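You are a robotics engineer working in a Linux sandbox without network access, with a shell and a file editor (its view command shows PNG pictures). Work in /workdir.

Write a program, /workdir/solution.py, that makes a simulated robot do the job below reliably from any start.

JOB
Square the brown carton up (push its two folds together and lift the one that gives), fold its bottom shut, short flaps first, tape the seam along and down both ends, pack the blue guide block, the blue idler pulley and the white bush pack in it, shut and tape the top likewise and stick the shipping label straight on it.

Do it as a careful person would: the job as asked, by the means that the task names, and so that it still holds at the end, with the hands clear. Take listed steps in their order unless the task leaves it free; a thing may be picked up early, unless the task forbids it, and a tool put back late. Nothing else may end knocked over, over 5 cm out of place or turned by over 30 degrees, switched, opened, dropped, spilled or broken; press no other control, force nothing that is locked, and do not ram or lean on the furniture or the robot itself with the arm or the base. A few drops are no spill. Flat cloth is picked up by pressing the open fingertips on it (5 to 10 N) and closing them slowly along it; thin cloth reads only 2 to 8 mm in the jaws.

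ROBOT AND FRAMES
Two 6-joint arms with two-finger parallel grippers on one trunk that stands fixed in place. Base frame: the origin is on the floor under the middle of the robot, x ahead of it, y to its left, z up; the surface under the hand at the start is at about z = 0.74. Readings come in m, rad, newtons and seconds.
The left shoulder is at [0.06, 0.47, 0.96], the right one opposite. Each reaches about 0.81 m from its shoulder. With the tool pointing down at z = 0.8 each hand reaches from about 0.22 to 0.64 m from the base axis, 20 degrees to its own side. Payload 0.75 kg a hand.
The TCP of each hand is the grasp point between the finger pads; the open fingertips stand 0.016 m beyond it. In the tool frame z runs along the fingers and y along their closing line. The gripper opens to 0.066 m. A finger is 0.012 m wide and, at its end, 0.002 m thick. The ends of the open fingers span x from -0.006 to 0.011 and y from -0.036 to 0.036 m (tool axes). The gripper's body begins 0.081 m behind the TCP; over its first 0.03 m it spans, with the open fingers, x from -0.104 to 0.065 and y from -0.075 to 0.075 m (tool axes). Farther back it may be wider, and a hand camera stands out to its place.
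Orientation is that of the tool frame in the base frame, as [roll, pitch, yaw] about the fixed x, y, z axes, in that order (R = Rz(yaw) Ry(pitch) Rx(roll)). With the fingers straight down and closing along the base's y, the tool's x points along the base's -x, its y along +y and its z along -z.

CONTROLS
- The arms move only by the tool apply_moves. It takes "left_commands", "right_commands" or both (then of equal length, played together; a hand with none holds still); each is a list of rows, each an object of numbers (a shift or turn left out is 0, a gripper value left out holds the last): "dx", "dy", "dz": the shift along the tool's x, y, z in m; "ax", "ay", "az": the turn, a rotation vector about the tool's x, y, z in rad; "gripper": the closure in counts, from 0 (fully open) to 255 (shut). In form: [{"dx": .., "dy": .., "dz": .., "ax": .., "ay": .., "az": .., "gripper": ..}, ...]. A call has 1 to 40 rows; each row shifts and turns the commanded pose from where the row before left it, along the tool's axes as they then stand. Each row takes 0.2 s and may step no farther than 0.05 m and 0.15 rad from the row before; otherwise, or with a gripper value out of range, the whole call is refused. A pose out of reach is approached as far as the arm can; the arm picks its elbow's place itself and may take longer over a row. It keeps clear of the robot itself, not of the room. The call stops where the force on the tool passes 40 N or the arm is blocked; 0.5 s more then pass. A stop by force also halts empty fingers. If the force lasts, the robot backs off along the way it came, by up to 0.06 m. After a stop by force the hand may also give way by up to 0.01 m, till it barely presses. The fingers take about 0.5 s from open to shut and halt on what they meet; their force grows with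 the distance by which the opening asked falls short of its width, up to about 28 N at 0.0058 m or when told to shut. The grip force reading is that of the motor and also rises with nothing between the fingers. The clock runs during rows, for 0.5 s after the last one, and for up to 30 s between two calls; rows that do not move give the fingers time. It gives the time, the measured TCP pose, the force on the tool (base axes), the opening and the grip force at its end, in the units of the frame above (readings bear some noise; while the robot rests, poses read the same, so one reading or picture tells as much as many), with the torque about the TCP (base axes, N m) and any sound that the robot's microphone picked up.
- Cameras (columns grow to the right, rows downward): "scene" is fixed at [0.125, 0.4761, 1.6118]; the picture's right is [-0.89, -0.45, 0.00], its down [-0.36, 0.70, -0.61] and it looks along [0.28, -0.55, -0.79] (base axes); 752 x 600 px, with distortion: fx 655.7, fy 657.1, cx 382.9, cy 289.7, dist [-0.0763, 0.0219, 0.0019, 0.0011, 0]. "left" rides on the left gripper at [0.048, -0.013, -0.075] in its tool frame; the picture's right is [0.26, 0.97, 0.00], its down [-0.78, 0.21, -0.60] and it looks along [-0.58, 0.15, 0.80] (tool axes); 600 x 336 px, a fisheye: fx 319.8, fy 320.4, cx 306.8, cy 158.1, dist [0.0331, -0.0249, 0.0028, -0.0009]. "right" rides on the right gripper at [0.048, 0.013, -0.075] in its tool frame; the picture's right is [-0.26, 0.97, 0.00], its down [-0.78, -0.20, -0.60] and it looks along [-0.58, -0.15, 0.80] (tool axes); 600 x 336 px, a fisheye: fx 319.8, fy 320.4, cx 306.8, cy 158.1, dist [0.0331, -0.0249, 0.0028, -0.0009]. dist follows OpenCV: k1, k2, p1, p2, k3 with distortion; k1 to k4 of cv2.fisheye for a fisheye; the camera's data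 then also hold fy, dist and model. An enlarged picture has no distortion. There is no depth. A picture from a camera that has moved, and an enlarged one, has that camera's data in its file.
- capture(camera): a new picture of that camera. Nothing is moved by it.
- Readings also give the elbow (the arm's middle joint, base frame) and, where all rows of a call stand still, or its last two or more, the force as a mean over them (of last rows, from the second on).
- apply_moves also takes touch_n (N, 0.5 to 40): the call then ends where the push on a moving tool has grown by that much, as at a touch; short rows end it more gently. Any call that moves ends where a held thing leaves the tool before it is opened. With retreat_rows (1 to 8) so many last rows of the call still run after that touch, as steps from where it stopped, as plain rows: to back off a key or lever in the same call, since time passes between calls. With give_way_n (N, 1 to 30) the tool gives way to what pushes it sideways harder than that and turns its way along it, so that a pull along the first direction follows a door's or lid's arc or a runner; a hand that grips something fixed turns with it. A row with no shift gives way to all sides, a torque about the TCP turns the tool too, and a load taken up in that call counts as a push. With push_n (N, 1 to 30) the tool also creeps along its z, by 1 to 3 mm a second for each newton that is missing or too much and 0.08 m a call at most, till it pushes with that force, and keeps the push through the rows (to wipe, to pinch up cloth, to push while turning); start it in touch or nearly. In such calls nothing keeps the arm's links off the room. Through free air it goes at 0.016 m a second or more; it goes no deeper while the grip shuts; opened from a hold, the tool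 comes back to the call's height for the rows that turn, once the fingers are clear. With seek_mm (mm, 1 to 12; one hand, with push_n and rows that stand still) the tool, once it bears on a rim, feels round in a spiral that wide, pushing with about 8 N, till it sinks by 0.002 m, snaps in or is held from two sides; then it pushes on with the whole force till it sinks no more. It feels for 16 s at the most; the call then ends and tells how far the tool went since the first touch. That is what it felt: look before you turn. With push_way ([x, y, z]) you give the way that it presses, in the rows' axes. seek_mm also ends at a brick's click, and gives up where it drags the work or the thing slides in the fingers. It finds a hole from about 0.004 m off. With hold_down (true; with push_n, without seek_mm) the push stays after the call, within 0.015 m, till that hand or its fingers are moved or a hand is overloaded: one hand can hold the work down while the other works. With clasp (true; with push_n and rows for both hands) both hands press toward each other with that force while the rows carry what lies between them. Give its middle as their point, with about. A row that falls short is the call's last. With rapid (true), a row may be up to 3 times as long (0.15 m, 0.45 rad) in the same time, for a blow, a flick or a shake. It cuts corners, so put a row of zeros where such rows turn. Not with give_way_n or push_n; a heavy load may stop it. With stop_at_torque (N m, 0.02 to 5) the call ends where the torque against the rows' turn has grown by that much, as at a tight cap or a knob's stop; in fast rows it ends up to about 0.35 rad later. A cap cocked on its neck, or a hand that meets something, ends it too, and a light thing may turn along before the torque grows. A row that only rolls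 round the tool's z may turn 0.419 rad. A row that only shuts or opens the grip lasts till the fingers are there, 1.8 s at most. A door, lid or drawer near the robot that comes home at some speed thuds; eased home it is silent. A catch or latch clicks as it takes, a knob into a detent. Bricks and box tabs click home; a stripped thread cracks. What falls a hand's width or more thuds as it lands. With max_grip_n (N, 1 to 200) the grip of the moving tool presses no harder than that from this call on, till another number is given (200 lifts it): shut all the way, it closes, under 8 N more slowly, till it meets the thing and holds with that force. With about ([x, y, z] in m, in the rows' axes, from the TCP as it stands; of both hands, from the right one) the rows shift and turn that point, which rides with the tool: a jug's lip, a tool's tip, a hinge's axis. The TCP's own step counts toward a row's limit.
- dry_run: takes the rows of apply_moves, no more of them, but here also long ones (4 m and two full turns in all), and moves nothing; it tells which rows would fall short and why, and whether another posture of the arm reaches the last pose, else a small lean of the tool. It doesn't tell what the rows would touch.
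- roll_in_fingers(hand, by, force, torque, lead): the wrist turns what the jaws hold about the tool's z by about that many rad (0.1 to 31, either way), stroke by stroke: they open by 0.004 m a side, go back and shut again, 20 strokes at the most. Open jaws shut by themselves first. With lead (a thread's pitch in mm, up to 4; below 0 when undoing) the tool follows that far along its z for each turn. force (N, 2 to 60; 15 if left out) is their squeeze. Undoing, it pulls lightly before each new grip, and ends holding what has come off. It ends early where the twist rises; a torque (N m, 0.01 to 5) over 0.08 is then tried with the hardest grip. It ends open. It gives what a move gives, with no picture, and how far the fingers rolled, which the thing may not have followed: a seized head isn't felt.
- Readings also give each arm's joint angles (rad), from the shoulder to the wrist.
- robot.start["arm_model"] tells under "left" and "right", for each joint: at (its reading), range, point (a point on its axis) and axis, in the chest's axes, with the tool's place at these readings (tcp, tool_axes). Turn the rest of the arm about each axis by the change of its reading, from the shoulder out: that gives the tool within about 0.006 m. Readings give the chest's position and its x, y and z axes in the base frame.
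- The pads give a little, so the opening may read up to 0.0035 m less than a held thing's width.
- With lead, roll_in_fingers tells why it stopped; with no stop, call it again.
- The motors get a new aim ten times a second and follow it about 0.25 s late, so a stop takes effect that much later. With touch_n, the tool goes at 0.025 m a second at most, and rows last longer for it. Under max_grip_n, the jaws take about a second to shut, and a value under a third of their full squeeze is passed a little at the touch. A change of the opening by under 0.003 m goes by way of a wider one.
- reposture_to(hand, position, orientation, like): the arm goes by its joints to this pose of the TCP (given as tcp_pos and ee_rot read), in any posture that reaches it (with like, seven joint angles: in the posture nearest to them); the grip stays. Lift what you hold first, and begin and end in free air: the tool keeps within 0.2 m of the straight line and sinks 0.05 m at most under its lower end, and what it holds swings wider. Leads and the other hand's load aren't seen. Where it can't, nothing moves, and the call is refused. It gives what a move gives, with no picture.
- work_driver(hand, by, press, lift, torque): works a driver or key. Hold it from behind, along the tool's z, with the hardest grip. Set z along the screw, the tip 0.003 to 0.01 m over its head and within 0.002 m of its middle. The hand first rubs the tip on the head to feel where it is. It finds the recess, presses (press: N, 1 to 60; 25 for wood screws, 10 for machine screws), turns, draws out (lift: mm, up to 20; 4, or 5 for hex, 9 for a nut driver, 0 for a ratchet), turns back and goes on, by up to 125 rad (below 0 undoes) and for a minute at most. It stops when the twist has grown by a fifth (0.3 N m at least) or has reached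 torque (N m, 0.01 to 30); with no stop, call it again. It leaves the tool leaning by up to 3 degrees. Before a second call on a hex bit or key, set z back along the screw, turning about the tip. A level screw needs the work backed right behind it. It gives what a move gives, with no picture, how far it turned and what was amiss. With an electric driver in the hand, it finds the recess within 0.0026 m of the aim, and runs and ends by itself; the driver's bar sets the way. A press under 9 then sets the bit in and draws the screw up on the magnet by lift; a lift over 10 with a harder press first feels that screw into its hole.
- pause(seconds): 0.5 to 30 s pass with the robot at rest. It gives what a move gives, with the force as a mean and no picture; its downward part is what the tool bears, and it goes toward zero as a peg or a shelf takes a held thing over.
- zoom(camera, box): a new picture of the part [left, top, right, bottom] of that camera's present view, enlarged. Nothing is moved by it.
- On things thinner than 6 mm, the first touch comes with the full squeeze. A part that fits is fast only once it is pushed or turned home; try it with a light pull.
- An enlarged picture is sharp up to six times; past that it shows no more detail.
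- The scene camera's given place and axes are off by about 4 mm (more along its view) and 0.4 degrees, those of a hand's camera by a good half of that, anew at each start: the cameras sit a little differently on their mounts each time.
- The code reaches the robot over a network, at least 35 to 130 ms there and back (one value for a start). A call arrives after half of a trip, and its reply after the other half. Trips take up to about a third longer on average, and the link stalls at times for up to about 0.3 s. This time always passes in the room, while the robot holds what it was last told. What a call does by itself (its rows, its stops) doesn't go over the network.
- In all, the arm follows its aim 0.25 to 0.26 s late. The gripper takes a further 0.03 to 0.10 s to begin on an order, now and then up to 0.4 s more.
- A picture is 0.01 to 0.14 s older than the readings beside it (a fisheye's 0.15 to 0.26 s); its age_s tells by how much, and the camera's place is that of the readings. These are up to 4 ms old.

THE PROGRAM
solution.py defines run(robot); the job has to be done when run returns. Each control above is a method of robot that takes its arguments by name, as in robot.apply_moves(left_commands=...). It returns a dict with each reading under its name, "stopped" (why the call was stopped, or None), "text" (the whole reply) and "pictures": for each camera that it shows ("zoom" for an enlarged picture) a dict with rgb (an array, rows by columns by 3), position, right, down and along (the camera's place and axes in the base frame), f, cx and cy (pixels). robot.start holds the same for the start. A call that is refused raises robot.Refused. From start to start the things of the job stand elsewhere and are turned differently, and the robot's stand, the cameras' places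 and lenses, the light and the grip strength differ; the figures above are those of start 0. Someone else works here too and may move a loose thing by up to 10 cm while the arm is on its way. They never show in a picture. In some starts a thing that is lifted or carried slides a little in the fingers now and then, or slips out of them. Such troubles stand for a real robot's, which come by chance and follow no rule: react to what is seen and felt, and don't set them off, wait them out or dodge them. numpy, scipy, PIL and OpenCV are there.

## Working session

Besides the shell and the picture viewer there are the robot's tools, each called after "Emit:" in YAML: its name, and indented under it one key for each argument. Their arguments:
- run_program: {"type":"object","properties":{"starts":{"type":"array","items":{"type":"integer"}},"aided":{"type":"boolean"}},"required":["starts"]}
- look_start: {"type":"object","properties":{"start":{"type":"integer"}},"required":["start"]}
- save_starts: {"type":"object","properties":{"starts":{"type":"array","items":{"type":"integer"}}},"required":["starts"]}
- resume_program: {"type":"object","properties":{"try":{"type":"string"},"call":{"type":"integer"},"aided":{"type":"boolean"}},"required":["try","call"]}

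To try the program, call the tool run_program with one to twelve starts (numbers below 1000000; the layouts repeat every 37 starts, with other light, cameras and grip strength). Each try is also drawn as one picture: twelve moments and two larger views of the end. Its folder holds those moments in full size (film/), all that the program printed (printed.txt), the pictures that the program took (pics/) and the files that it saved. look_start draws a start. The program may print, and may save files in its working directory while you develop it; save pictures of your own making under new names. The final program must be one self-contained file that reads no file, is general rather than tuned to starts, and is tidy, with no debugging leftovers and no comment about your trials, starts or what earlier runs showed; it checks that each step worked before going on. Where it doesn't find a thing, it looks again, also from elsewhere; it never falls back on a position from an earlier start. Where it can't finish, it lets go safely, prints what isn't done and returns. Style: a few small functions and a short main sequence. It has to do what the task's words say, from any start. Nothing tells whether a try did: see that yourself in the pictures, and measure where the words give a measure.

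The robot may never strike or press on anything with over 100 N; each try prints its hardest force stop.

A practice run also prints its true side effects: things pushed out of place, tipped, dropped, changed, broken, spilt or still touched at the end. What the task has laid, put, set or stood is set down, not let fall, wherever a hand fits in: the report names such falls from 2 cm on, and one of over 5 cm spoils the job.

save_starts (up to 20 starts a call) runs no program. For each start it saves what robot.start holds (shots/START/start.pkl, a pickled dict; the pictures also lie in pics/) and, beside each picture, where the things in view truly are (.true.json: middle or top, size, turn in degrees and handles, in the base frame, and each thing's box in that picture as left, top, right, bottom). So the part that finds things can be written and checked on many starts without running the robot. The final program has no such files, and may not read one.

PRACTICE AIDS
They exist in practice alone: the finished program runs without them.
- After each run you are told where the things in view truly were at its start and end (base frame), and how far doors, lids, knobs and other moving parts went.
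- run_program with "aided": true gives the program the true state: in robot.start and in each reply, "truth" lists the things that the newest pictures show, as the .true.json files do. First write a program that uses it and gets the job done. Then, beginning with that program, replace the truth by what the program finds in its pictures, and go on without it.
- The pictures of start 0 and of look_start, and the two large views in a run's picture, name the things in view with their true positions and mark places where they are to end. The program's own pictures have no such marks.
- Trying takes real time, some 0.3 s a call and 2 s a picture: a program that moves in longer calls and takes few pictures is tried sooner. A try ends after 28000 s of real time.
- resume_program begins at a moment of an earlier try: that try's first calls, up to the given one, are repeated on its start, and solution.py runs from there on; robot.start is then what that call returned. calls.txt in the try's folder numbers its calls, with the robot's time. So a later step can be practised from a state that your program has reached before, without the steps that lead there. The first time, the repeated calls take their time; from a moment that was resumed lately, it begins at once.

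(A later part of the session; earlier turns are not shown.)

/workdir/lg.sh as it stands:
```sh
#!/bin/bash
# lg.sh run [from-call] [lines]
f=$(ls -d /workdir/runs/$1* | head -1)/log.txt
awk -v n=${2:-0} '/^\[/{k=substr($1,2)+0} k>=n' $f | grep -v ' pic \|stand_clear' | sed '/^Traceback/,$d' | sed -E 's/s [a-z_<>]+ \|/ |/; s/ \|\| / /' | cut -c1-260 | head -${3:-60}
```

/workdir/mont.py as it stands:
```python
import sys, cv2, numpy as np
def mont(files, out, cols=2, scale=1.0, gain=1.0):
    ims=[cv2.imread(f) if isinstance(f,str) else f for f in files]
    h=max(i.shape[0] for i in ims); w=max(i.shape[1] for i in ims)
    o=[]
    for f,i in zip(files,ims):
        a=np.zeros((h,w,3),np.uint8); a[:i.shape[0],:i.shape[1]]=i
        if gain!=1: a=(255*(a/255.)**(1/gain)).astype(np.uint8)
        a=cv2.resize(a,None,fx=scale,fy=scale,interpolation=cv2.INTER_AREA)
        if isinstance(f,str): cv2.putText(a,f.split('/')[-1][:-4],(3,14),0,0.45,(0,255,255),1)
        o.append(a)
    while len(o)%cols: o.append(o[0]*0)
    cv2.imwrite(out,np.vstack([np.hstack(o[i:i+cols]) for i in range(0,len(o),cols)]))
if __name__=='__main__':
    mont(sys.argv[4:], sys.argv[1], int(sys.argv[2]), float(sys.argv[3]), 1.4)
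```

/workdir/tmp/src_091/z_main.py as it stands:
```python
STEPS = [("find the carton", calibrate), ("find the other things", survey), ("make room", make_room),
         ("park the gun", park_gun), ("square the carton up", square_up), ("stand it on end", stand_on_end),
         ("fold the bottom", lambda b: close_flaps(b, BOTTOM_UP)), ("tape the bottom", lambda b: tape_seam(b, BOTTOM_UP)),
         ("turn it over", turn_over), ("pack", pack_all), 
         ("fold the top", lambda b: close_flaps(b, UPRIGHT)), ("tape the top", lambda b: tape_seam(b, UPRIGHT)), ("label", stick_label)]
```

Emit:
resume_program:
  try: "089_start0"
  call: 159
  aided: true

```text
start 0: the program ran to its end; ended at 557 s after 84 calls; force stops 0; side effects: none; picture: runs/092_start0/film.png
truly, at the start (base frame, m): brown carton middle [0.42, -0.065, 0.742], turned -90.0 degrees; blue guide block middle [0.428, 0.128, 0.754], turned 54.0 degrees; brown carton inside top [0.375, -0.065, 0.828], turned -90.0 degrees; blue idler pulley middle [0.288, 0.258, 0.753], turned -99.0 degrees; white bush pack middle [0.464, 0.295, 0.755], turned 99.0 degrees; shipping label middle [0.535, 0.17, 0.815], turned -90.0 degrees; brown carton front bottom flap middle [0.326, -0.065, 0.742], turned to 0.0 degrees (shut 90.0, open 0.0); brown carton left bottom flap middle [0.33, -0.03, 0.749], turned to 0.0 degrees (shut 90.0, open 0.0); brown carton back bottom flap middle [0.326, -0.235, 0.752], turned to 0.0 degrees (shut 90.0, open 0.0); label feeder middle [0.561, 0.17, 0.777], turned -90.0 degrees; brown carton left wall middle [0.42, -0.03, 0.749], turned to 2.0 degrees (shut 90.0, open 0.0); brown carton back wall middle [0.42, -0.235, 0.752], turned to 178.0 degrees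 (shut 90.0, open 0.0); brown carton front top flap middle [0.514, -0.065, 0.742], turned to 0.0 degrees (shut 90.0, open 0.0); brown carton left top flap middle [0.51, -0.03, 0.749], turned to 0.0 degrees (shut 90.0, open 0.0); brown carton back top flap middle [0.514, -0.235, 0.752], turned to 0.0 degrees (shut 90.0, open 0.0); red tape gun middle [0.434, -0.486, 0.769], turned 10.0 degrees
truly, at the end (base frame, m): brown carton middle [0.318, -0.212, 0.876], turned -50.0 degrees; blue guide block middle [0.338, 0.361, 0.754], turned 1.0 degrees; brown carton inside top [0.384, -0.157, 0.921], turned -50.0 degrees; blue idler pulley middle [0.288, 0.258, 0.753], turned -99.0 degrees; white bush pack middle [0.464, 0.295, 0.755], turned 99.0 degrees; shipping label middle [0.535, 0.17, 0.815], turned -90.0 degrees; brown carton back bottom flap middle [0.429, -0.127, 0.954], turned to 51.7 degrees (shut 90.0, open 0.0); brown carton back wall middle [0.455, -0.106, 0.876], turned to 92.2 degrees (shut 90.0, open 0.0); brown carton left bottom flap middle [0.335, -0.1, 0.924], turned to 89.2 degrees (shut 90.0, open 0.0); brown carton front bottom flap middle [0.344, -0.19, 0.954], turned to 51.9 degrees (shut 90.0, open 0.0); brown carton right bottom flap middle [0.438, -0.218, 0.923], turned to 90.9 degrees (shut 90.0, open 0.0); brown carton left wall middle [0.308, -0.065, 0.876], turned to 87.8 degrees (shut 90.0, open 0.0); brown carton right wall middle [0.465, -0.252, 0.876], turned to 87.8 degrees (shut 90.0, open 0.0); brown carton back top flap middle [0.454, -0.106, 0.783], turned to 1.1 degrees (shut 90.0, open 0.0); brown carton left top flap middle [0.308, -0.065, 0.787], turned to -0.0 degrees (shut 90.0, open 0.0); brown carton right top flap middle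 [0.464, -0.252, 0.787], turned to 1.5 degrees (shut 90.0, open 0.0)
truly, parts that move: brown carton front bottom flap turns from 90 (shut) to 0 (open) degrees: 0 at the start, 0 to 90.3 on the way, 51.9 at the end; brown carton left bottom flap turns from 90 (shut) to 0 (open) degrees: 0 at the start, 0 to 146.3 on the way, 89.2 at the end; brown carton back bottom flap turns from 90 (shut) to 0 (open) degrees: 0 at the start, -0.2 to 90.3 on the way, 51.7 at the end; brown carton left wall turns from 90 (shut) to 0 (open) degrees: 2 at the start, 2 to 133.4 on the way, 87.8 at the end; brown carton back wall turns from 90 (shut) to 0 (open) degrees: 178 at the start, 46.6 to 178 on the way, 92.2 at the end; brown carton front top flap turns from 90 (shut) to 0 (open) degrees: 0 at the start, 0 to 4.7 on the way, 1.2 at the end; brown carton left top flap turns from 90 (shut) to 0 (open) degrees: 0 at the start, 0 to 0 on the way, -0 at the end; brown carton back top flap turns from 90 (shut) to 0 (open) degrees: 0 at the start, -1.3 to 1.1 on the way, 1.1 at the end
DROPPED 1 [0.552, -0.342, 1.133] -150.0 84
DROPPED 0.6 [0.541, -0.359, 0.827] 94.0 90
FAILED step 6 call 243 557s: the tape gun is not to be seen C 386,-159,876 y40 up-90 p0 w88 bb51 bt1 fb51 lb89 rb90 rt1
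```

```bash
cd /workdir && sleep 60; cat tmp/off.txt
```

```text
FAIL 8 pack_goods<pack<stow<travel the left hand cannot work at  8 11 18 22 25 31
l stand pick<clear_goods 22
right only 22 29 33
FAIL 12 return_gun<put_gun<lay_gun<travel the right hand cannot work at  25 32
FAIL 11  the label is out of reach 29
FAIL 2 make_room<put_gun the tape gun lies out of reach 34
FAIL 6 <lambda><tape_seam<run_tape the tape gun lies out of reach 34
FAIL 10 <lambda><tape_seam<run_tape the tape gun lies out of reach 34
done

real	4m7.188s
user	7m53.763s
sys	0m2.475s
```

```bash
cd /workdir && ./lg.sh 092 165 70 | sed 's/ C.*//' | grep 'see\|gun' | cut -c1-130; python3 mont.py tmp/a.png 3 0.8 $(ls runs/092_start0/my/*.png | tail -n +2 | head -9)
```

```text
[165] 391 | r 449,-630,801 e 2,4,-4 f 2,-3,-8 o22 <gun 42,-24,5 -25,-7,-59 t0>
    see tape gun53/0 672,-308 y123.0 m0.48 ERR 215,101 y-87.0
    see tape gun53/0 673,-304 y122.0 m0.67 ERR -10,-5 y1.0
    see tape gun48/180 677,-300 y143.0 m0.48 ERR -6,-0 y22.0
    see tape gun111/90 665,-318 y140.0 m0.42 ERR -18,-19 y19.0
    see tape gun108/-90 669,-309 y137.0 m0.53 ERR -14,-10 y16.0
    see tape gun53/0 675,-302 y122.0 m0.70 ERR -8,-2 y1.0
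    see tape gun48/180 677,-300 y143.0 m0.49 ERR -6,0 y22.0
    see tape gun111/90 666,-317 y140.0 m0.41 ERR -17,-17 y19.0
    see tape gun108/-90 669,-309 y137.5 m0.53 ERR -14,-9 y16.5
    see tape gun53/0 446,-516 y0.0 m0.78 ERR 4,-7 y0.0
    see tape gun48/180 448,-516 y25.0 m0.63 ERR 6,-7 y25.0
    see tape gun111/90 436,-508 y16.5 m0.35 ERR -6,1 y16.5
    see tape gun108/-90 445,-518 y14.5 m0.36 ERR 3,-9 y14.5
[202] 480 | r 380,-538,744 e 4,5,-1 f -2,1,2 o50 <gun 39,-21,3 -28,-3,-61 t0>
[203] 483 | r 379,-538,805 e 3,4,-0 f 1,-2,-9 o22 <gun 39,-24,5 -29,-7,-61 t1>
[204] 485 | r 449,-632,800 e -1,5,-5 f -2,2,-3 o22 <gun 39,-24,5 -27,-7,-61 t1>
[205] 488 | r 453,-633,744 e 3,4,-1 f -3,1,4 o22 <gun 40,-25,4 -27,-7,-61 t0>
    see tape gun53/0 518,-606 y-0.5 m0.74 ERR 2,-6 y-0.5
    see tape gun48/180 520,-608 y24.0 m0.60 ERR 4,-8 y24.0
    see tape gun111/90 508,-601 y14.5 m0.36 ERR -8,-1 y14.5
    see tape gun108/-90 513,-603 y17.5 m0.35 ERR -3,-3 y17.5
    see tape gun53/0 518,-608 y-1.0 m0.74 ERR 2,-8 y-1.0
    see tape gun48/180 520,-608 y23.5 m0.57 ERR 4,-8 y23.5
    see tape gun111/90 509,-599 y15.5 m0.34 ERR -7,1 y15.5
    see tape gun108/-90 516,-608 y14.5 m0.37 ERR 0,-8 y14.5
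[214] 508 | r 450,-629,743 e 2,4,-2 f -1,1,2 o50 <gun 43,-21,5 -24,-2,-58 t0>
[215] 511 | r 448,-628,802 e 1,6,-3 f 1,-2,-7 o22 <gun 43,-24,6 -25,-6,-57 t0>
FAILED step 6 call 243 557s: the tape gun is not to be seen
```

View /workdir/tmp/a.png

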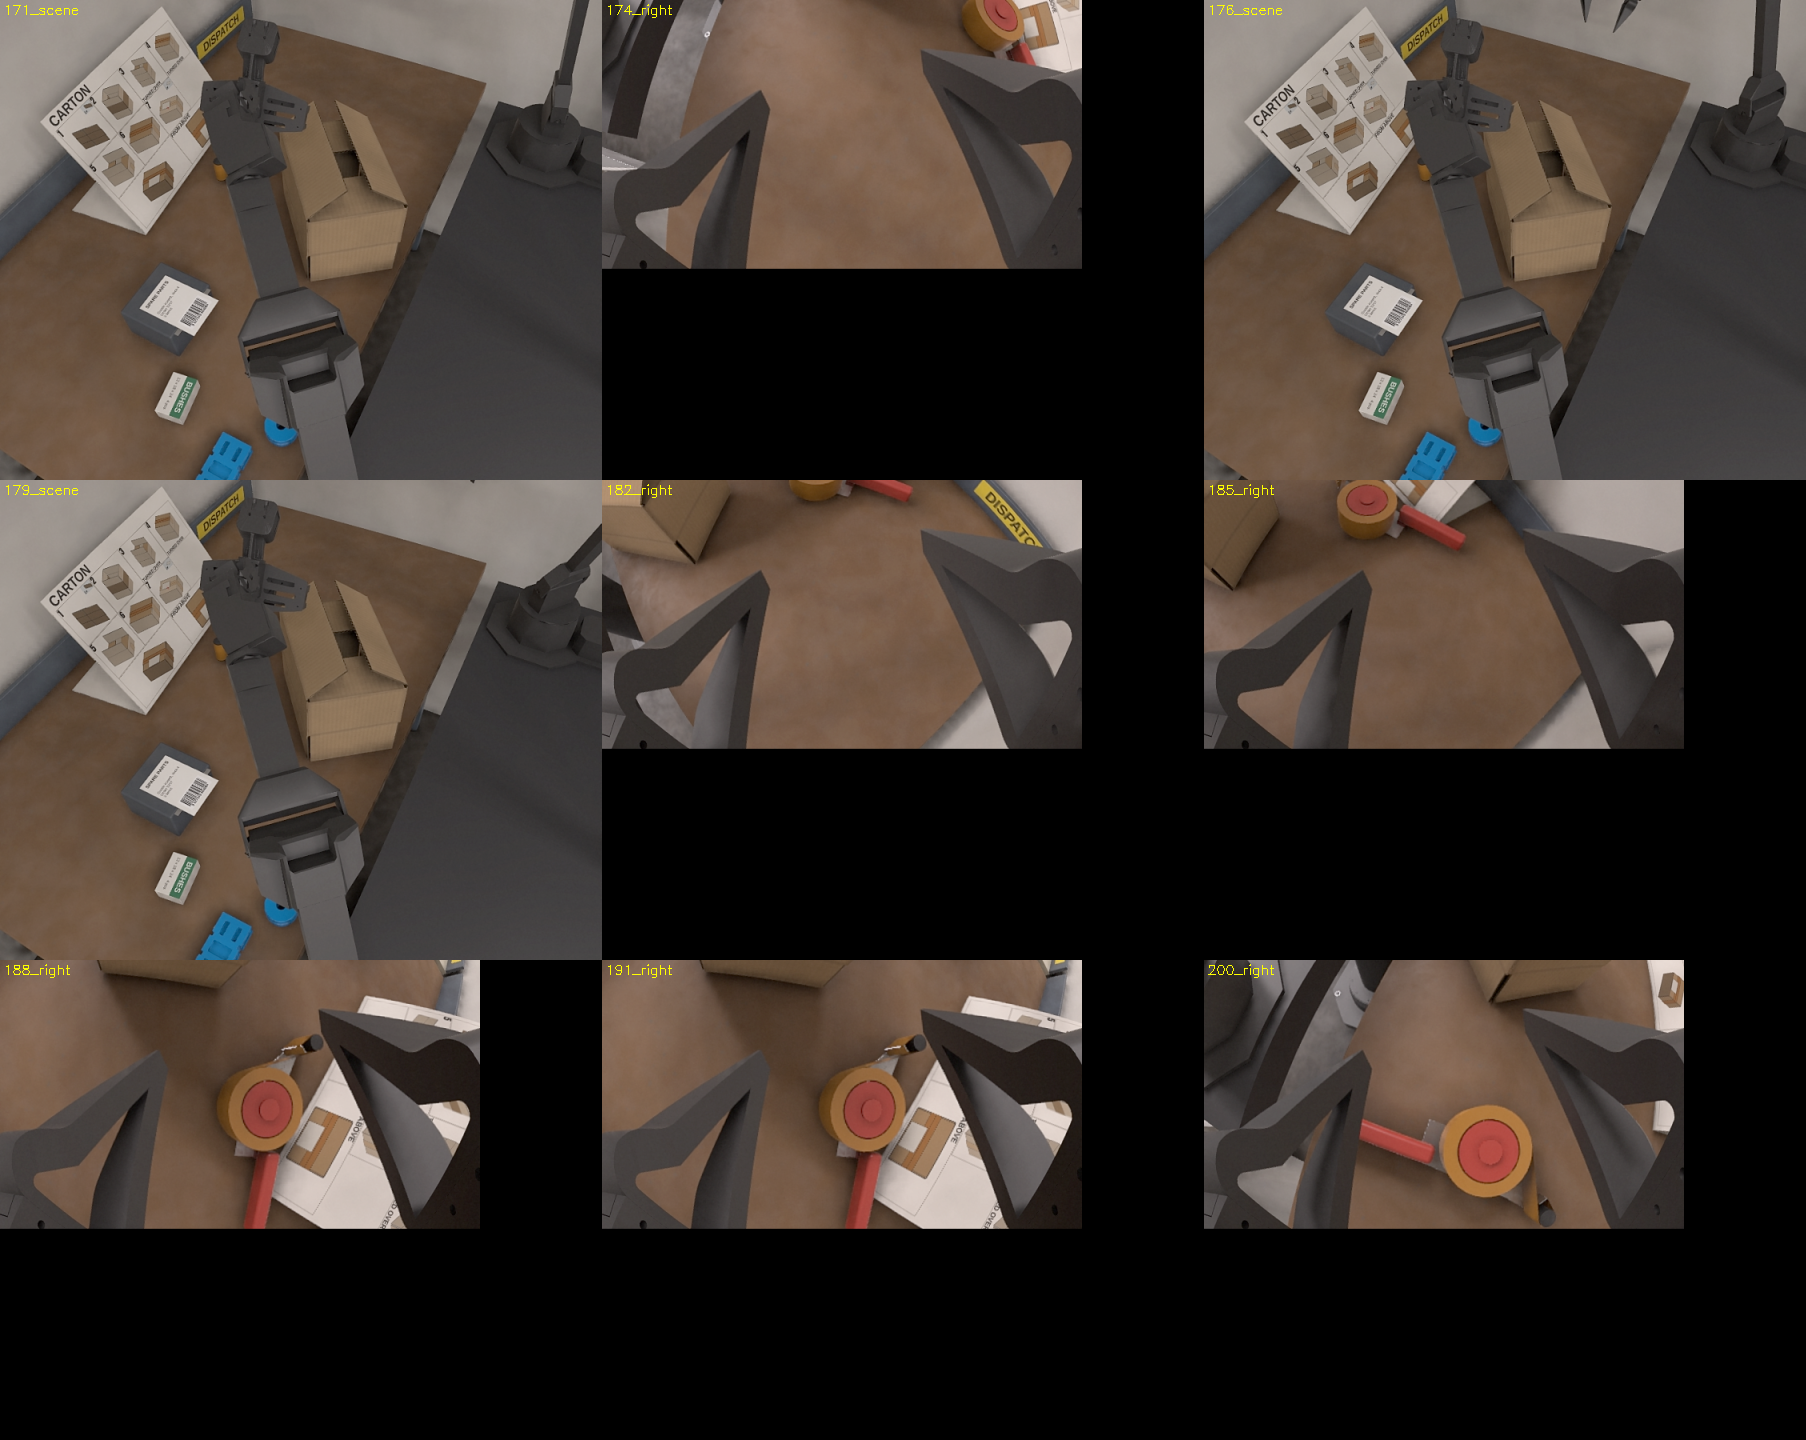

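```bash
cd /workdir && wc -l src/*.py && ls runs | tail -10
```

```text
  462 src/a_core.py
  192 src/b_vision.py
  182 src/c_bench.py
  160 src/d_goods.py
  121 src/e_gun.py
  164 src/f_erect.py
   73 src/g_flaps.py
  125 src/h_tape.py
   83 src/i_pack.py
   69 src/j_label.py
   42 src/z_main.py
 1673 total
088_start1
088_start3
088_start4
089_start0
089_start22
089_start29
089_start32
090_start0
091_start0
092_start0
```

```bash
cd /workdir && cat src/a_core.py src/z_main.py
```

```text
"""Erect, tape, pack, close and label a carton with two soft arms.

Lengths are in metres, forces in newtons, joint angles in radians and all other
angles in degrees. The arms are springs, so a force is exerted by aiming beyond
the point of contact by as much as the joints give under that force.
"""
import contextlib
import itertools
import re
from typing import NamedTuple

import cv2
import numpy as np
from scipy.ndimage import map_coordinates
from scipy.optimize import least_squares
from scipy.spatial import ConvexHull
from scipy.spatial.transform import Rotation


class Failed(Exception):
    """A step cannot be finished."""


# ------------------------------------------------------------------ geometry

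X, Y, Z = np.eye(3)
ZERO = np.zeros(3)
TABLE = 0.74


def vec(*numbers):
    return np.array(numbers, float)


def norm(v):
    return np.linalg.norm(v, axis=-1)


def unit(v):
    return v / norm(v)[..., None]


def sin(angle):
    return np.sin(np.radians(angle))


def cos(angle):
    return np.cos(np.radians(angle))


def wrap(angle, period=360):
    return (angle + period / 2) % period - period / 2


def bearing(v):
    return np.degrees(np.arctan2(v[1], v[0]))


def rotation(vector):
    return cv2.Rodrigues(np.asarray(vector, float))[0]


def rotation_vector(matrix):
    return Rotation.from_matrix(matrix).as_rotvec()


def turn(axis, angle):
    return rotation(axis * np.radians(angle))


def pointing(heading, dip, roll=0):
    """Tool axes with the fingers dipped below a heading; at roll 0 the camera is underneath."""
    return turn(Z, heading) @ turn(Y, 90 + dip) @ turn(Z, roll)


def frame(z, towards_x):
    y = unit(np.cross(z, towards_x))
    return np.column_stack([np.cross(y, unit(z)), y, unit(z)])


def cuboid(xs, ys, zs):
    return np.array(list(itertools.product(xs, ys, zs)), float)


def cylinder(x, y, radius, zs):
    return np.array([(x + radius * cos(a), y + radius * sin(a), z) for a in range(0, 360, 18) for z in zs])


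def clearance(points, solids):
    """The least distance of the points from any of the convex solids."""
    return min(((points @ faces[:, :3].T + faces[:, 3]).max(axis=1).min()
                for faces in (ConvexHull(solid).equations for solid in solids)), default=1.0)


def gap_between(one, other):
    """The distance between the footprints of two convex solids; below zero where they overlap."""
    ways = np.array([turn(Z, angle) @ X for angle in range(0, 360, 3)]).T
    return ((one @ ways).min(axis=0) - (other @ ways).max(axis=0)).max()


class Place(NamedTuple):
    """A frame that stands on the table."""
    x: float
    y: float
    yaw: float

    @property
    def axes(self):
        return turn(Z, self.yaw)

    def at(self, x=0.0, y=0.0, z=0.0):
        return self.to_world(vec(x, y, z))

    def shifted(self, x, y):
        return Place(*self.at(x, y)[:2], self.yaw)

    def to_world(self, points):
        return points @ self.axes.T + (self.x, self.y, TABLE)

    def to_local(self, points):
        return (points - (self.x, self.y, TABLE)) @ self.axes

    def is_near(self, other, distance, angle):
        return norm(self.at() - other.at()) < distance and abs(wrap(self.yaw - other.yaw)) < angle

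    def clear_of(self, solid, corners, room, shift):
        """The place, moved by as much of a shift as gives a thing with these corners room beside the solid."""
        options = [self.shifted(*(share * vec(*shift))) for share in np.linspace(0, 1, 7)]
        return next((place for place in options if gap_between(place.to_world(corners), solid) > room), options[-1])

    def towards(self, other, share):
        return Place(*(self + share * vec(other.x - self.x, other.y - self.y, wrap(other.yaw - self.yaw))))


# ------------------------------------------------------------------ the arms

UPPER_ARM, ELBOW_CRANK, FOREARM, HAND = np.hypot(0.3, 0.06), np.arctan2(0.06, 0.3), 0.3, 0.2158
TIP_BEYOND_TCP, STRAIGHT_WRIST = 0.016, 0.14
JOINT_LOW = vec(-3.054, -1.815, 0.46, -3.054, -1.832, -3.054)
JOINT_HIGH = vec(3.054, 1.221, 3.106, 3.054, 2.199, 3.054)
STIFFNESS = vec(78, 265, 200, 100, 250, 10.4)
FRICTION = vec(0.002, 0.011, 0.007, 0.003, 0.003, 0.003)
SAG = vec(0, 0.007, 0.005, 0, 0, 0)
HAND_CORNERS = np.vstack([cuboid((-0.02, 0.02), (-0.075, 0.075), (-0.094, -0.119)),
                          cuboid([-0.104], (-0.022, 0.022), (-0.121, -0.156)), cuboid([0.065], (-0.03, 0.03), [-0.085])])
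STAND_FRONT, STAND_TOP = 0.19, 0.86
OPEN, SHUT = 0.066, 0.0
FAST, SLOW, CREEP = 0.18, 0.07, 0.035
ROW_TIME, ROW_SHIFT, ROW_TURN, ROWS_PER_CALL = 0.2, 0.046, 0.14, 40


class Pose(NamedTuple):
    """A waypoint: fingertips, tool axes, jaw opening, the force and moment to exert, and the speed."""
    tip: np.ndarray
    axes: np.ndarray
    gap: float = None
    push: np.ndarray = ZERO
    twist: np.ndarray = ZERO
    speed: float = FAST

    def but(self, shift=ZERO, **changes):
        return self._replace(tip=self.tip + shift, **changes)

    def slack(self, shift=ZERO, **changes):
        return self.but(shift, push=ZERO, twist=ZERO, **changes)

    def backed(self, distance, **changes):
        return self.slack(-distance * self.axes[:, 2], **changes)

    def towards(self, goal, share):
        swing = rotation(share * rotation_vector(self.axes.T @ goal.axes))
        return Pose(self.tip + share * (goal.tip - self.tip), self.axes @ swing,
                    self.gap if goal.gap is None else goal.gap,
                    self.push + share * (goal.push - self.push), self.twist + share * (goal.twist - self.twist))

    def to_world(self, points):
        return self.tip + points @ self.axes.T

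    def meets_stand(self):
        return any(x < STAND_FRONT and z < STAND_TOP for x, _, z in self.to_world(HAND_CORNERS))

    def rows_to(self, goal):
        way = max(norm(goal.tip - self.tip), 0.25 * norm(rotation_vector(self.axes.T @ goal.axes)),
                  0.002 * norm(goal.push - self.push))
        return int(way / goal.speed / ROW_TIME) + (1 if goal.gap in (None, self.gap) else 2)


def joint_legs(start, goal):
    """Small steps between two postures: one leg, or the two before and after the wrist bends the other way."""
    legs = [(start, goal)]
    if start[4] * goal[4] < 0:
        before, after = (vec(*(start + goal)[:4] / 2, np.copysign(0.3, end[4]), (start + goal)[5] / 2) for end in (start, goal))
        legs = [(start, before), (after, goal)]
    return [np.linspace(a, b, int(norm(b - a) / 0.13) + 2) for a, b in legs]


class Arm:
    """Kinematics of one arm, its latest readings and what it was last told."""

    def __init__(self, name, side, reply):
        self.name, self.side = name, side
        self.shoulder = vec(0.06, 0.47 * side, 0.96)
        self.joint_error = np.zeros(6)
        self.camera_error = ZERO
        self.sent_gap = OPEN
        self.read(reply)
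        self.forget_aim()

    def read(self, reply):
        self.read_joints = self.mirror * np.delete(reply[self.name + "_joint angles"], 2)
        self.read_tcp = np.array(reply[self.name + "_tcp_pos"])
        self.read_axes = Rotation.from_euler("xyz", reply[self.name + "_ee_rot"]).as_matrix()
        self.gap = reply[self.name + "_opening"]
        self.force = np.array(reply[self.name + "_force"])

    @property
    def mirror(self):
        return vec(-self.side, 1, 1, -self.side, 1, -self.side)

    @property
    def joints(self):
        return self.read_joints + self.joint_error

    @property
    def pose(self):
        return self.forward(self.joints)

    def forget_sent(self):
        """After a stop or a change of posture the robot aims at where it stands."""
        self.sent_tcp, self.sent_axes, self.sent_joints = self.read_tcp, self.read_axes, self.read_joints

    def forget_aim(self):
        self.forget_sent()
        self.drag = np.zeros(6)
        self.aim_here()

    def aim_here(self):
        self.aim, self.aim_joints, self.trim = self.pose.but(gap=self.sent_gap), self.joints, ZERO

    def skeleton(self, joints):
        """Shoulder, elbow, wrist and fingertips, and the tool axes."""
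        upper = rotation(Z * joints[0]) @ rotation(Y * joints[1])
        fore = upper @ rotation(Y * joints[2])
        axes = fore @ rotation(Z * joints[3]) @ rotation(Y * joints[4]) @ rotation(Z * joints[5])
        links = [self.shoulder, upper @ (0.06, 0, 0.3), FOREARM * fore[:, 2], HAND * axes[:, 2]]
        return np.cumsum(links, axis=0), axes

    def forward(self, joints):
        points, axes = self.skeleton(joints)
        return Pose(points[3], axes)

    def postures(self, pose):
        """Joint angles for the pose with the wrist either way round; none where it is too far."""
        wrist = pose.tip - HAND * pose.axes[:, 2] - self.shoulder
        span = norm(wrist)
        if span > UPPER_ARM + FOREARM - 0.002:
            return []
        waist = np.arctan2(wrist[1], wrist[0])
        lean = (np.arctan2(norm(wrist[:2]), wrist[2]) - ELBOW_CRANK
                - np.arccos((UPPER_ARM ** 2 + span ** 2 - FOREARM ** 2) / (2 * UPPER_ARM * span)))
        elbow = np.pi + ELBOW_CRANK - np.arccos((UPPER_ARM ** 2 + FOREARM ** 2 - span ** 2) / (2 * UPPER_ARM * FOREARM))
        rest = (rotation(Z * waist) @ rotation(Y * (lean + elbow))).T @ pose.axes
        twist, spin = np.arctan2(rest[1, 2], rest[0, 2]), np.arctan2(rest[2, 1], -rest[2, 0])
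        bend = np.arccos(np.clip(rest[2, 2], -1, 1))
        return [vec(waist, lean, elbow, twist, bend, spin),
                vec(waist, lean, elbow, wrap(twist + np.pi, 2 * np.pi), -bend, wrap(spin + np.pi, 2 * np.pi))]

    def inverse(self, pose, near):
        options = [near + wrap(joints - near, 2 * np.pi) for joints in self.postures(pose)]
        return min(options, key=lambda joints: np.abs(joints - near).sum(), default=None)

    def margin(self, joints):
        """How far the joints are from their limits."""
        if joints is None:
            return -1.0
        return min((joints - self.joint_error - JOINT_LOW).min(), (JOINT_HIGH - joints + self.joint_error).min())

    def posture_for(self, poses, bent=STRAIGHT_WRIST):
        """The posture at the first pose from which all the others are reached best, or None."""
        way = [a.towards(b, share) for a, b in zip(poses, poses[1:]) for share in (0.25, 0.5, 0.75, 1)]
        if any(pose.meets_stand() for pose in poses):
            return None
        best, best_score = None, -np.inf
        for first in self.postures(poses[0]):
            joints, margin = first, self.margin(first)
            for pose in way:
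                if margin > 0:
                    joints = self.inverse(pose, joints)
                    margin = -1 if joints is None else min(margin, self.margin(joints), abs(joints[4]) - bent)
            score = min(margin, 0.3) - 0.01 * np.abs(first - self.aim_joints).sum()
            if margin > 0.03 and score > best_score:
                best, best_score = first, score
        return best

    def reaches(self, *poses):
        return self.posture_for(poses) is not None

    def radial(self, point, dip, swing=0, roll=0):
        """Tool axes that point away from the shoulder, the way in which the arm is stiffest."""
        return pointing(bearing(point - self.shoulder) + swing, dip, roll)

    def give(self, joints, pose):
        """How far the joints give when the tool exerts the pose's force and moment."""
        (shoulder, elbow, wrist, tip), axes = self.skeleton(joints)
        hinge, fore = rotation(Z * joints[0]) @ Y, unit(wrist - elbow)
        spindles = np.array([Z, hinge, hinge, fore, rotation(fore * joints[3]) @ hinge, axes[:, 2]])
        levers = tip - np.array([shoulder, shoulder, elbow, wrist, wrist, wrist])
        return np.sum(spindles * (np.cross(levers, pose.push) + pose.twist), axis=1) / STIFFNESS

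    def order(self, pose, joints=None):
        """Take the pose as the next aim; give the joint readings and the opening to ask for."""
        if joints is None:
            joints = self.inverse(pose.but(self.trim), self.aim_joints)
        if self.margin(joints) < -0.02:
            raise Failed(f"the {self.name} hand cannot reach {pose.tip.round(3)}")
        self.drag = np.clip(self.drag + (joints - self.aim_joints) / 0.004, -1, 1)
        self.aim, self.aim_joints = pose, joints
        asked = joints - self.joint_error - SAG + FRICTION * self.drag + self.give(joints, pose)
        return np.clip(asked, JOINT_LOW + 0.005, JOINT_HIGH - 0.005), pose.gap

    def tcp(self, joints):
        return self.forward(joints).backed(TIP_BEYOND_TCP)

    def rows_needed(self, start, goal):
        first, last = self.tcp(start), self.tcp(goal)
        swing = norm(rotation_vector(first.axes.T @ last.axes))
        return int(max(norm(last.tip - first.tip) / ROW_SHIFT, swing / ROW_TURN, np.abs(goal - start).max() / 0.25)) + 1

    def row(self, joints, gap):
        """The row of apply_moves that takes the commanded pose on to these joint readings."""
        pose = self.tcp(joints)
        step = np.r_[self.sent_axes.T @ (pose.tip - self.sent_tcp), rotation_vector(self.sent_axes.T @ pose.axes)]
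        row = dict(zip(("dx", "dy", "dz", "ax", "ay", "az"), step.round(7).tolist()))
        row["gripper"] = float(255 * (1 - gap / OPEN))
        self.sent_tcp, self.sent_axes, self.sent_joints, self.sent_gap = pose.tip, pose.axes, joints, gap
        return row

    def halt_at(self, joints, gap, fell_short):
        """A row out of reach ends a call; the robot goes on aiming at that row, as far as it can."""
        self.row(self.read_joints - SAG + self.give(self.joints, self.aim) if fell_short else joints, gap)
        self.aim, self.aim_joints = self.pose.but(gap=gap, push=self.aim.push, twist=self.aim.twist), self.joints

    def raised(self, joints, height):
        while self.forward(joints).tip[2] < height and joints[1] > -1.5:
            joints = joints - vec(0, 0.01, 0, 0, 0, 0)
        return joints

    def legs_to(self, poses, over):
        """Swing joint by joint to the first pose, with the fingertips above a height on the way."""
        goal = self.posture_for(poses, STRAIGHT_WRIST * self.reaches(*poses))
        if goal is None:
            raise Failed(f"the {self.name} hand cannot work at {poses[-1].tip.round(3)}")
        legs = [[self.raised(joints, over) for joints in leg] for leg in joint_legs(self.aim_joints, goal)]
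        legs[-1].append(goal)
        gap, self.trim = self.aim.gap if poses[0].gap is None else poses[0].gap, ZERO
        return [[self.order(self.forward(joints).but(gap=gap), joints) for joints in leg] for leg in legs]


class Rig:
    """Both arms, moved together. A plan maps each arm that moves to its waypoints."""

    def __init__(self, robot):
        self.robot = robot
        self.left, self.right = self.arms = Arm("left", 1, robot.start), Arm("right", -1, robot.start)
        self.heard = ""

    def call(self, control, **arguments):
        reply = getattr(self.robot, control)(**arguments)
        if "left_tcp_pos" in reply:
            for arm in self.arms:
                arm.read(reply)
        self.heard += str(reply.get("heard", ""))
        return reply

    def ran_on(self, reply, moved):
        """Whether a move ran without a stop. A stop slackens both arms, so a resting one presses anew."""
        if reply["stopped"]:
            pressing = {arm: [arm.aim] for arm in self.arms if arm not in moved and arm.aim.push.any()}
            for arm in self.arms:
                arm.forget_aim()
            if pressing:
                self.move(pressing)
        return not reply["stopped"]

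    def send(self, steps):
        """One call of apply_moves; say whether it ran to its end."""
        reply = self.call("apply_moves", **{arm.name + "_commands": [arm.row(*step) for step in own]
                                            for arm, own in steps.items()})
        short = {key.split()[0]: int(re.search(r"\d+", text)[0]) for key, text in reply.items() if "out of reach" in key}
        if short:
            for arm, own in steps.items():
                arm.halt_at(*own[min(short.values()) - 1], arm.name in short)
        return self.ran_on(reply, steps) and not short

    def play(self, orders):
        """Cut the arms' orders into rows and send them; say whether they ran to the end."""
        steps = {arm: [(arm.sent_joints, arm.sent_gap)] for arm in orders}
        for index in range(max(map(len, orders.values()))):
            now = {arm: (steps[arm][-1][0], *own[min(index, len(own) - 1)]) for arm, own in orders.items()}
            count = max(arm.rows_needed(start, joints) for arm, (start, joints, _) in now.items())
            for arm, (start, joints, gap) in now.items():
                steps[arm] += [(between, gap) for between in np.linspace(start, joints, count + 1)[1:]]
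        for first in range(1, max(map(len, steps.values())), ROWS_PER_CALL):
            if not self.send({arm: own[first:first + ROWS_PER_CALL] for arm, own in steps.items()}):
                return False
        for arm in orders:
            arm.aim_joints = arm.inverse(arm.forward(arm.aim_joints), arm.joints)
        return True

    def move(self, plan):
        """Go in straight lines through the waypoints, the arms in step with each other."""
        orders = {arm: [] for arm in plan}
        for index in range(max(map(len, plan.values()))):
            legs = {arm: (arm.aim, poses[min(index, len(poses) - 1)]) for arm, poses in plan.items()}
            count = max(start.rows_to(goal) for start, goal in legs.values())
            for arm, (start, goal) in legs.items():
                orders[arm] += [arm.order(start.towards(goal, (row + 1) / count)) for row in range(count)]
        return self.play(orders)

    def reposture(self, arm, joints, gap):
        """Go by the joints to these readings; rows cannot take the wrist through straight."""
        pose = arm.tcp(joints)
        try:
            reply = self.call("reposture_to", hand=arm.name, position=pose.tip.tolist(),
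                              orientation=Rotation.from_matrix(pose.axes).as_euler("xyz").tolist(),
                              like=np.insert(arm.mirror * joints, 2, 0).tolist())
        except self.robot.Refused:
            return self.play({arm: [(joints, gap)]})
        arm.forget_sent()
        return self.ran_on(reply, [arm])

    def travel(self, plan, over):
        """Go through the air to the first waypoints, in postures that suit the following ones."""
        for _ in range(3):
            legs = {arm: arm.legs_to(poses, over) for arm, poses in plan.items()}
            later = {arm: own[1] for arm, own in legs.items() if own[1:]}
            if self.play({arm: own[0] for arm, own in legs.items()}) and (
                    not later or all(self.reposture(arm, *leg[0]) for arm, leg in later.items()) and self.play(later)):
                return
            over += 0.03
        raise Failed("an arm was stopped on its way")

    def perform(self, plan, over):
        self.travel(plan, over)
        return self.move({arm: poses[1:] for arm, poses in plan.items()})

    def settle(self, arm, tolerance=0.0015):
        """Trim away what the joints' friction leaves between the free tool and its aim."""
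        for _ in range(3):
            miss = arm.aim.tip - arm.pose.tip
            if norm(miss) < tolerance:
                break
            arm.trim = arm.trim + 0.8 * np.clip(miss, -0.015, 0.015)
            self.move({arm: [arm.aim]})

    def bear(self, arm, way):
        """Trim the aim along a push to where the tool meets something, so that the force is as meant."""
        arm.trim = np.clip((arm.pose.tip - arm.aim.tip) @ way, -0.014, 0.014) * way
        self.move({arm: [arm.aim]})

    def wait(self, seconds):
        self.call("pause", seconds=seconds)
# ------------------------------------------------------------------ the job

def return_gun(bench):
    carton = bench.places[FLAT.name].to_world(bench.carton.corners)
    put_gun(bench, bench.gun_home.clear_of(carton, GUN.corners, 0.02, (0, -0.025)))


def let_go(bench):
    """Put down whatever the hands hold and take them clear of the table."""
    with contextlib.suppress(Failed):
        if holds(bench):
            set_aside(bench)
        if has_gun(bench.right):
            lay_gun(bench, GUN_PARK)
    with contextlib.suppress(Failed):
        bench.stand_clear(bench.arms, WHOLE_TABLE)


STEPS = [("find the carton", calibrate),
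         ("find the other things", survey),
         ("make room", make_room),
         ("square the carton up", square_up),
         ("stand it on end", stand_on_end),
         ("fold the bottom shut", lambda bench: close_flaps(bench, BOTTOM_UP)),
         ("tape the bottom", lambda bench: tape_seam(bench, BOTTOM_UP)),
         ("turn the carton over", turn_over),
         ("pack the goods", pack_goods),
         ("fold the top shut", lambda bench: close_flaps(bench, UPRIGHT)),
         ("tape the top", lambda bench: tape_seam(bench, UPRIGHT)),
         ("stick the label on", stick_label),
         ("put the tape gun back", return_gun)]


def run(robot):
    bench = Bench(robot)
    for done, (_, step) in enumerate(STEPS):
        try:
            step(bench)
        except (Failed, robot.Refused) as trouble:
            print(f"Stopped: {trouble}. Not done: {', '.join(name for name, _ in STEPS[done:])}.")
            break
    let_go(bench)
```

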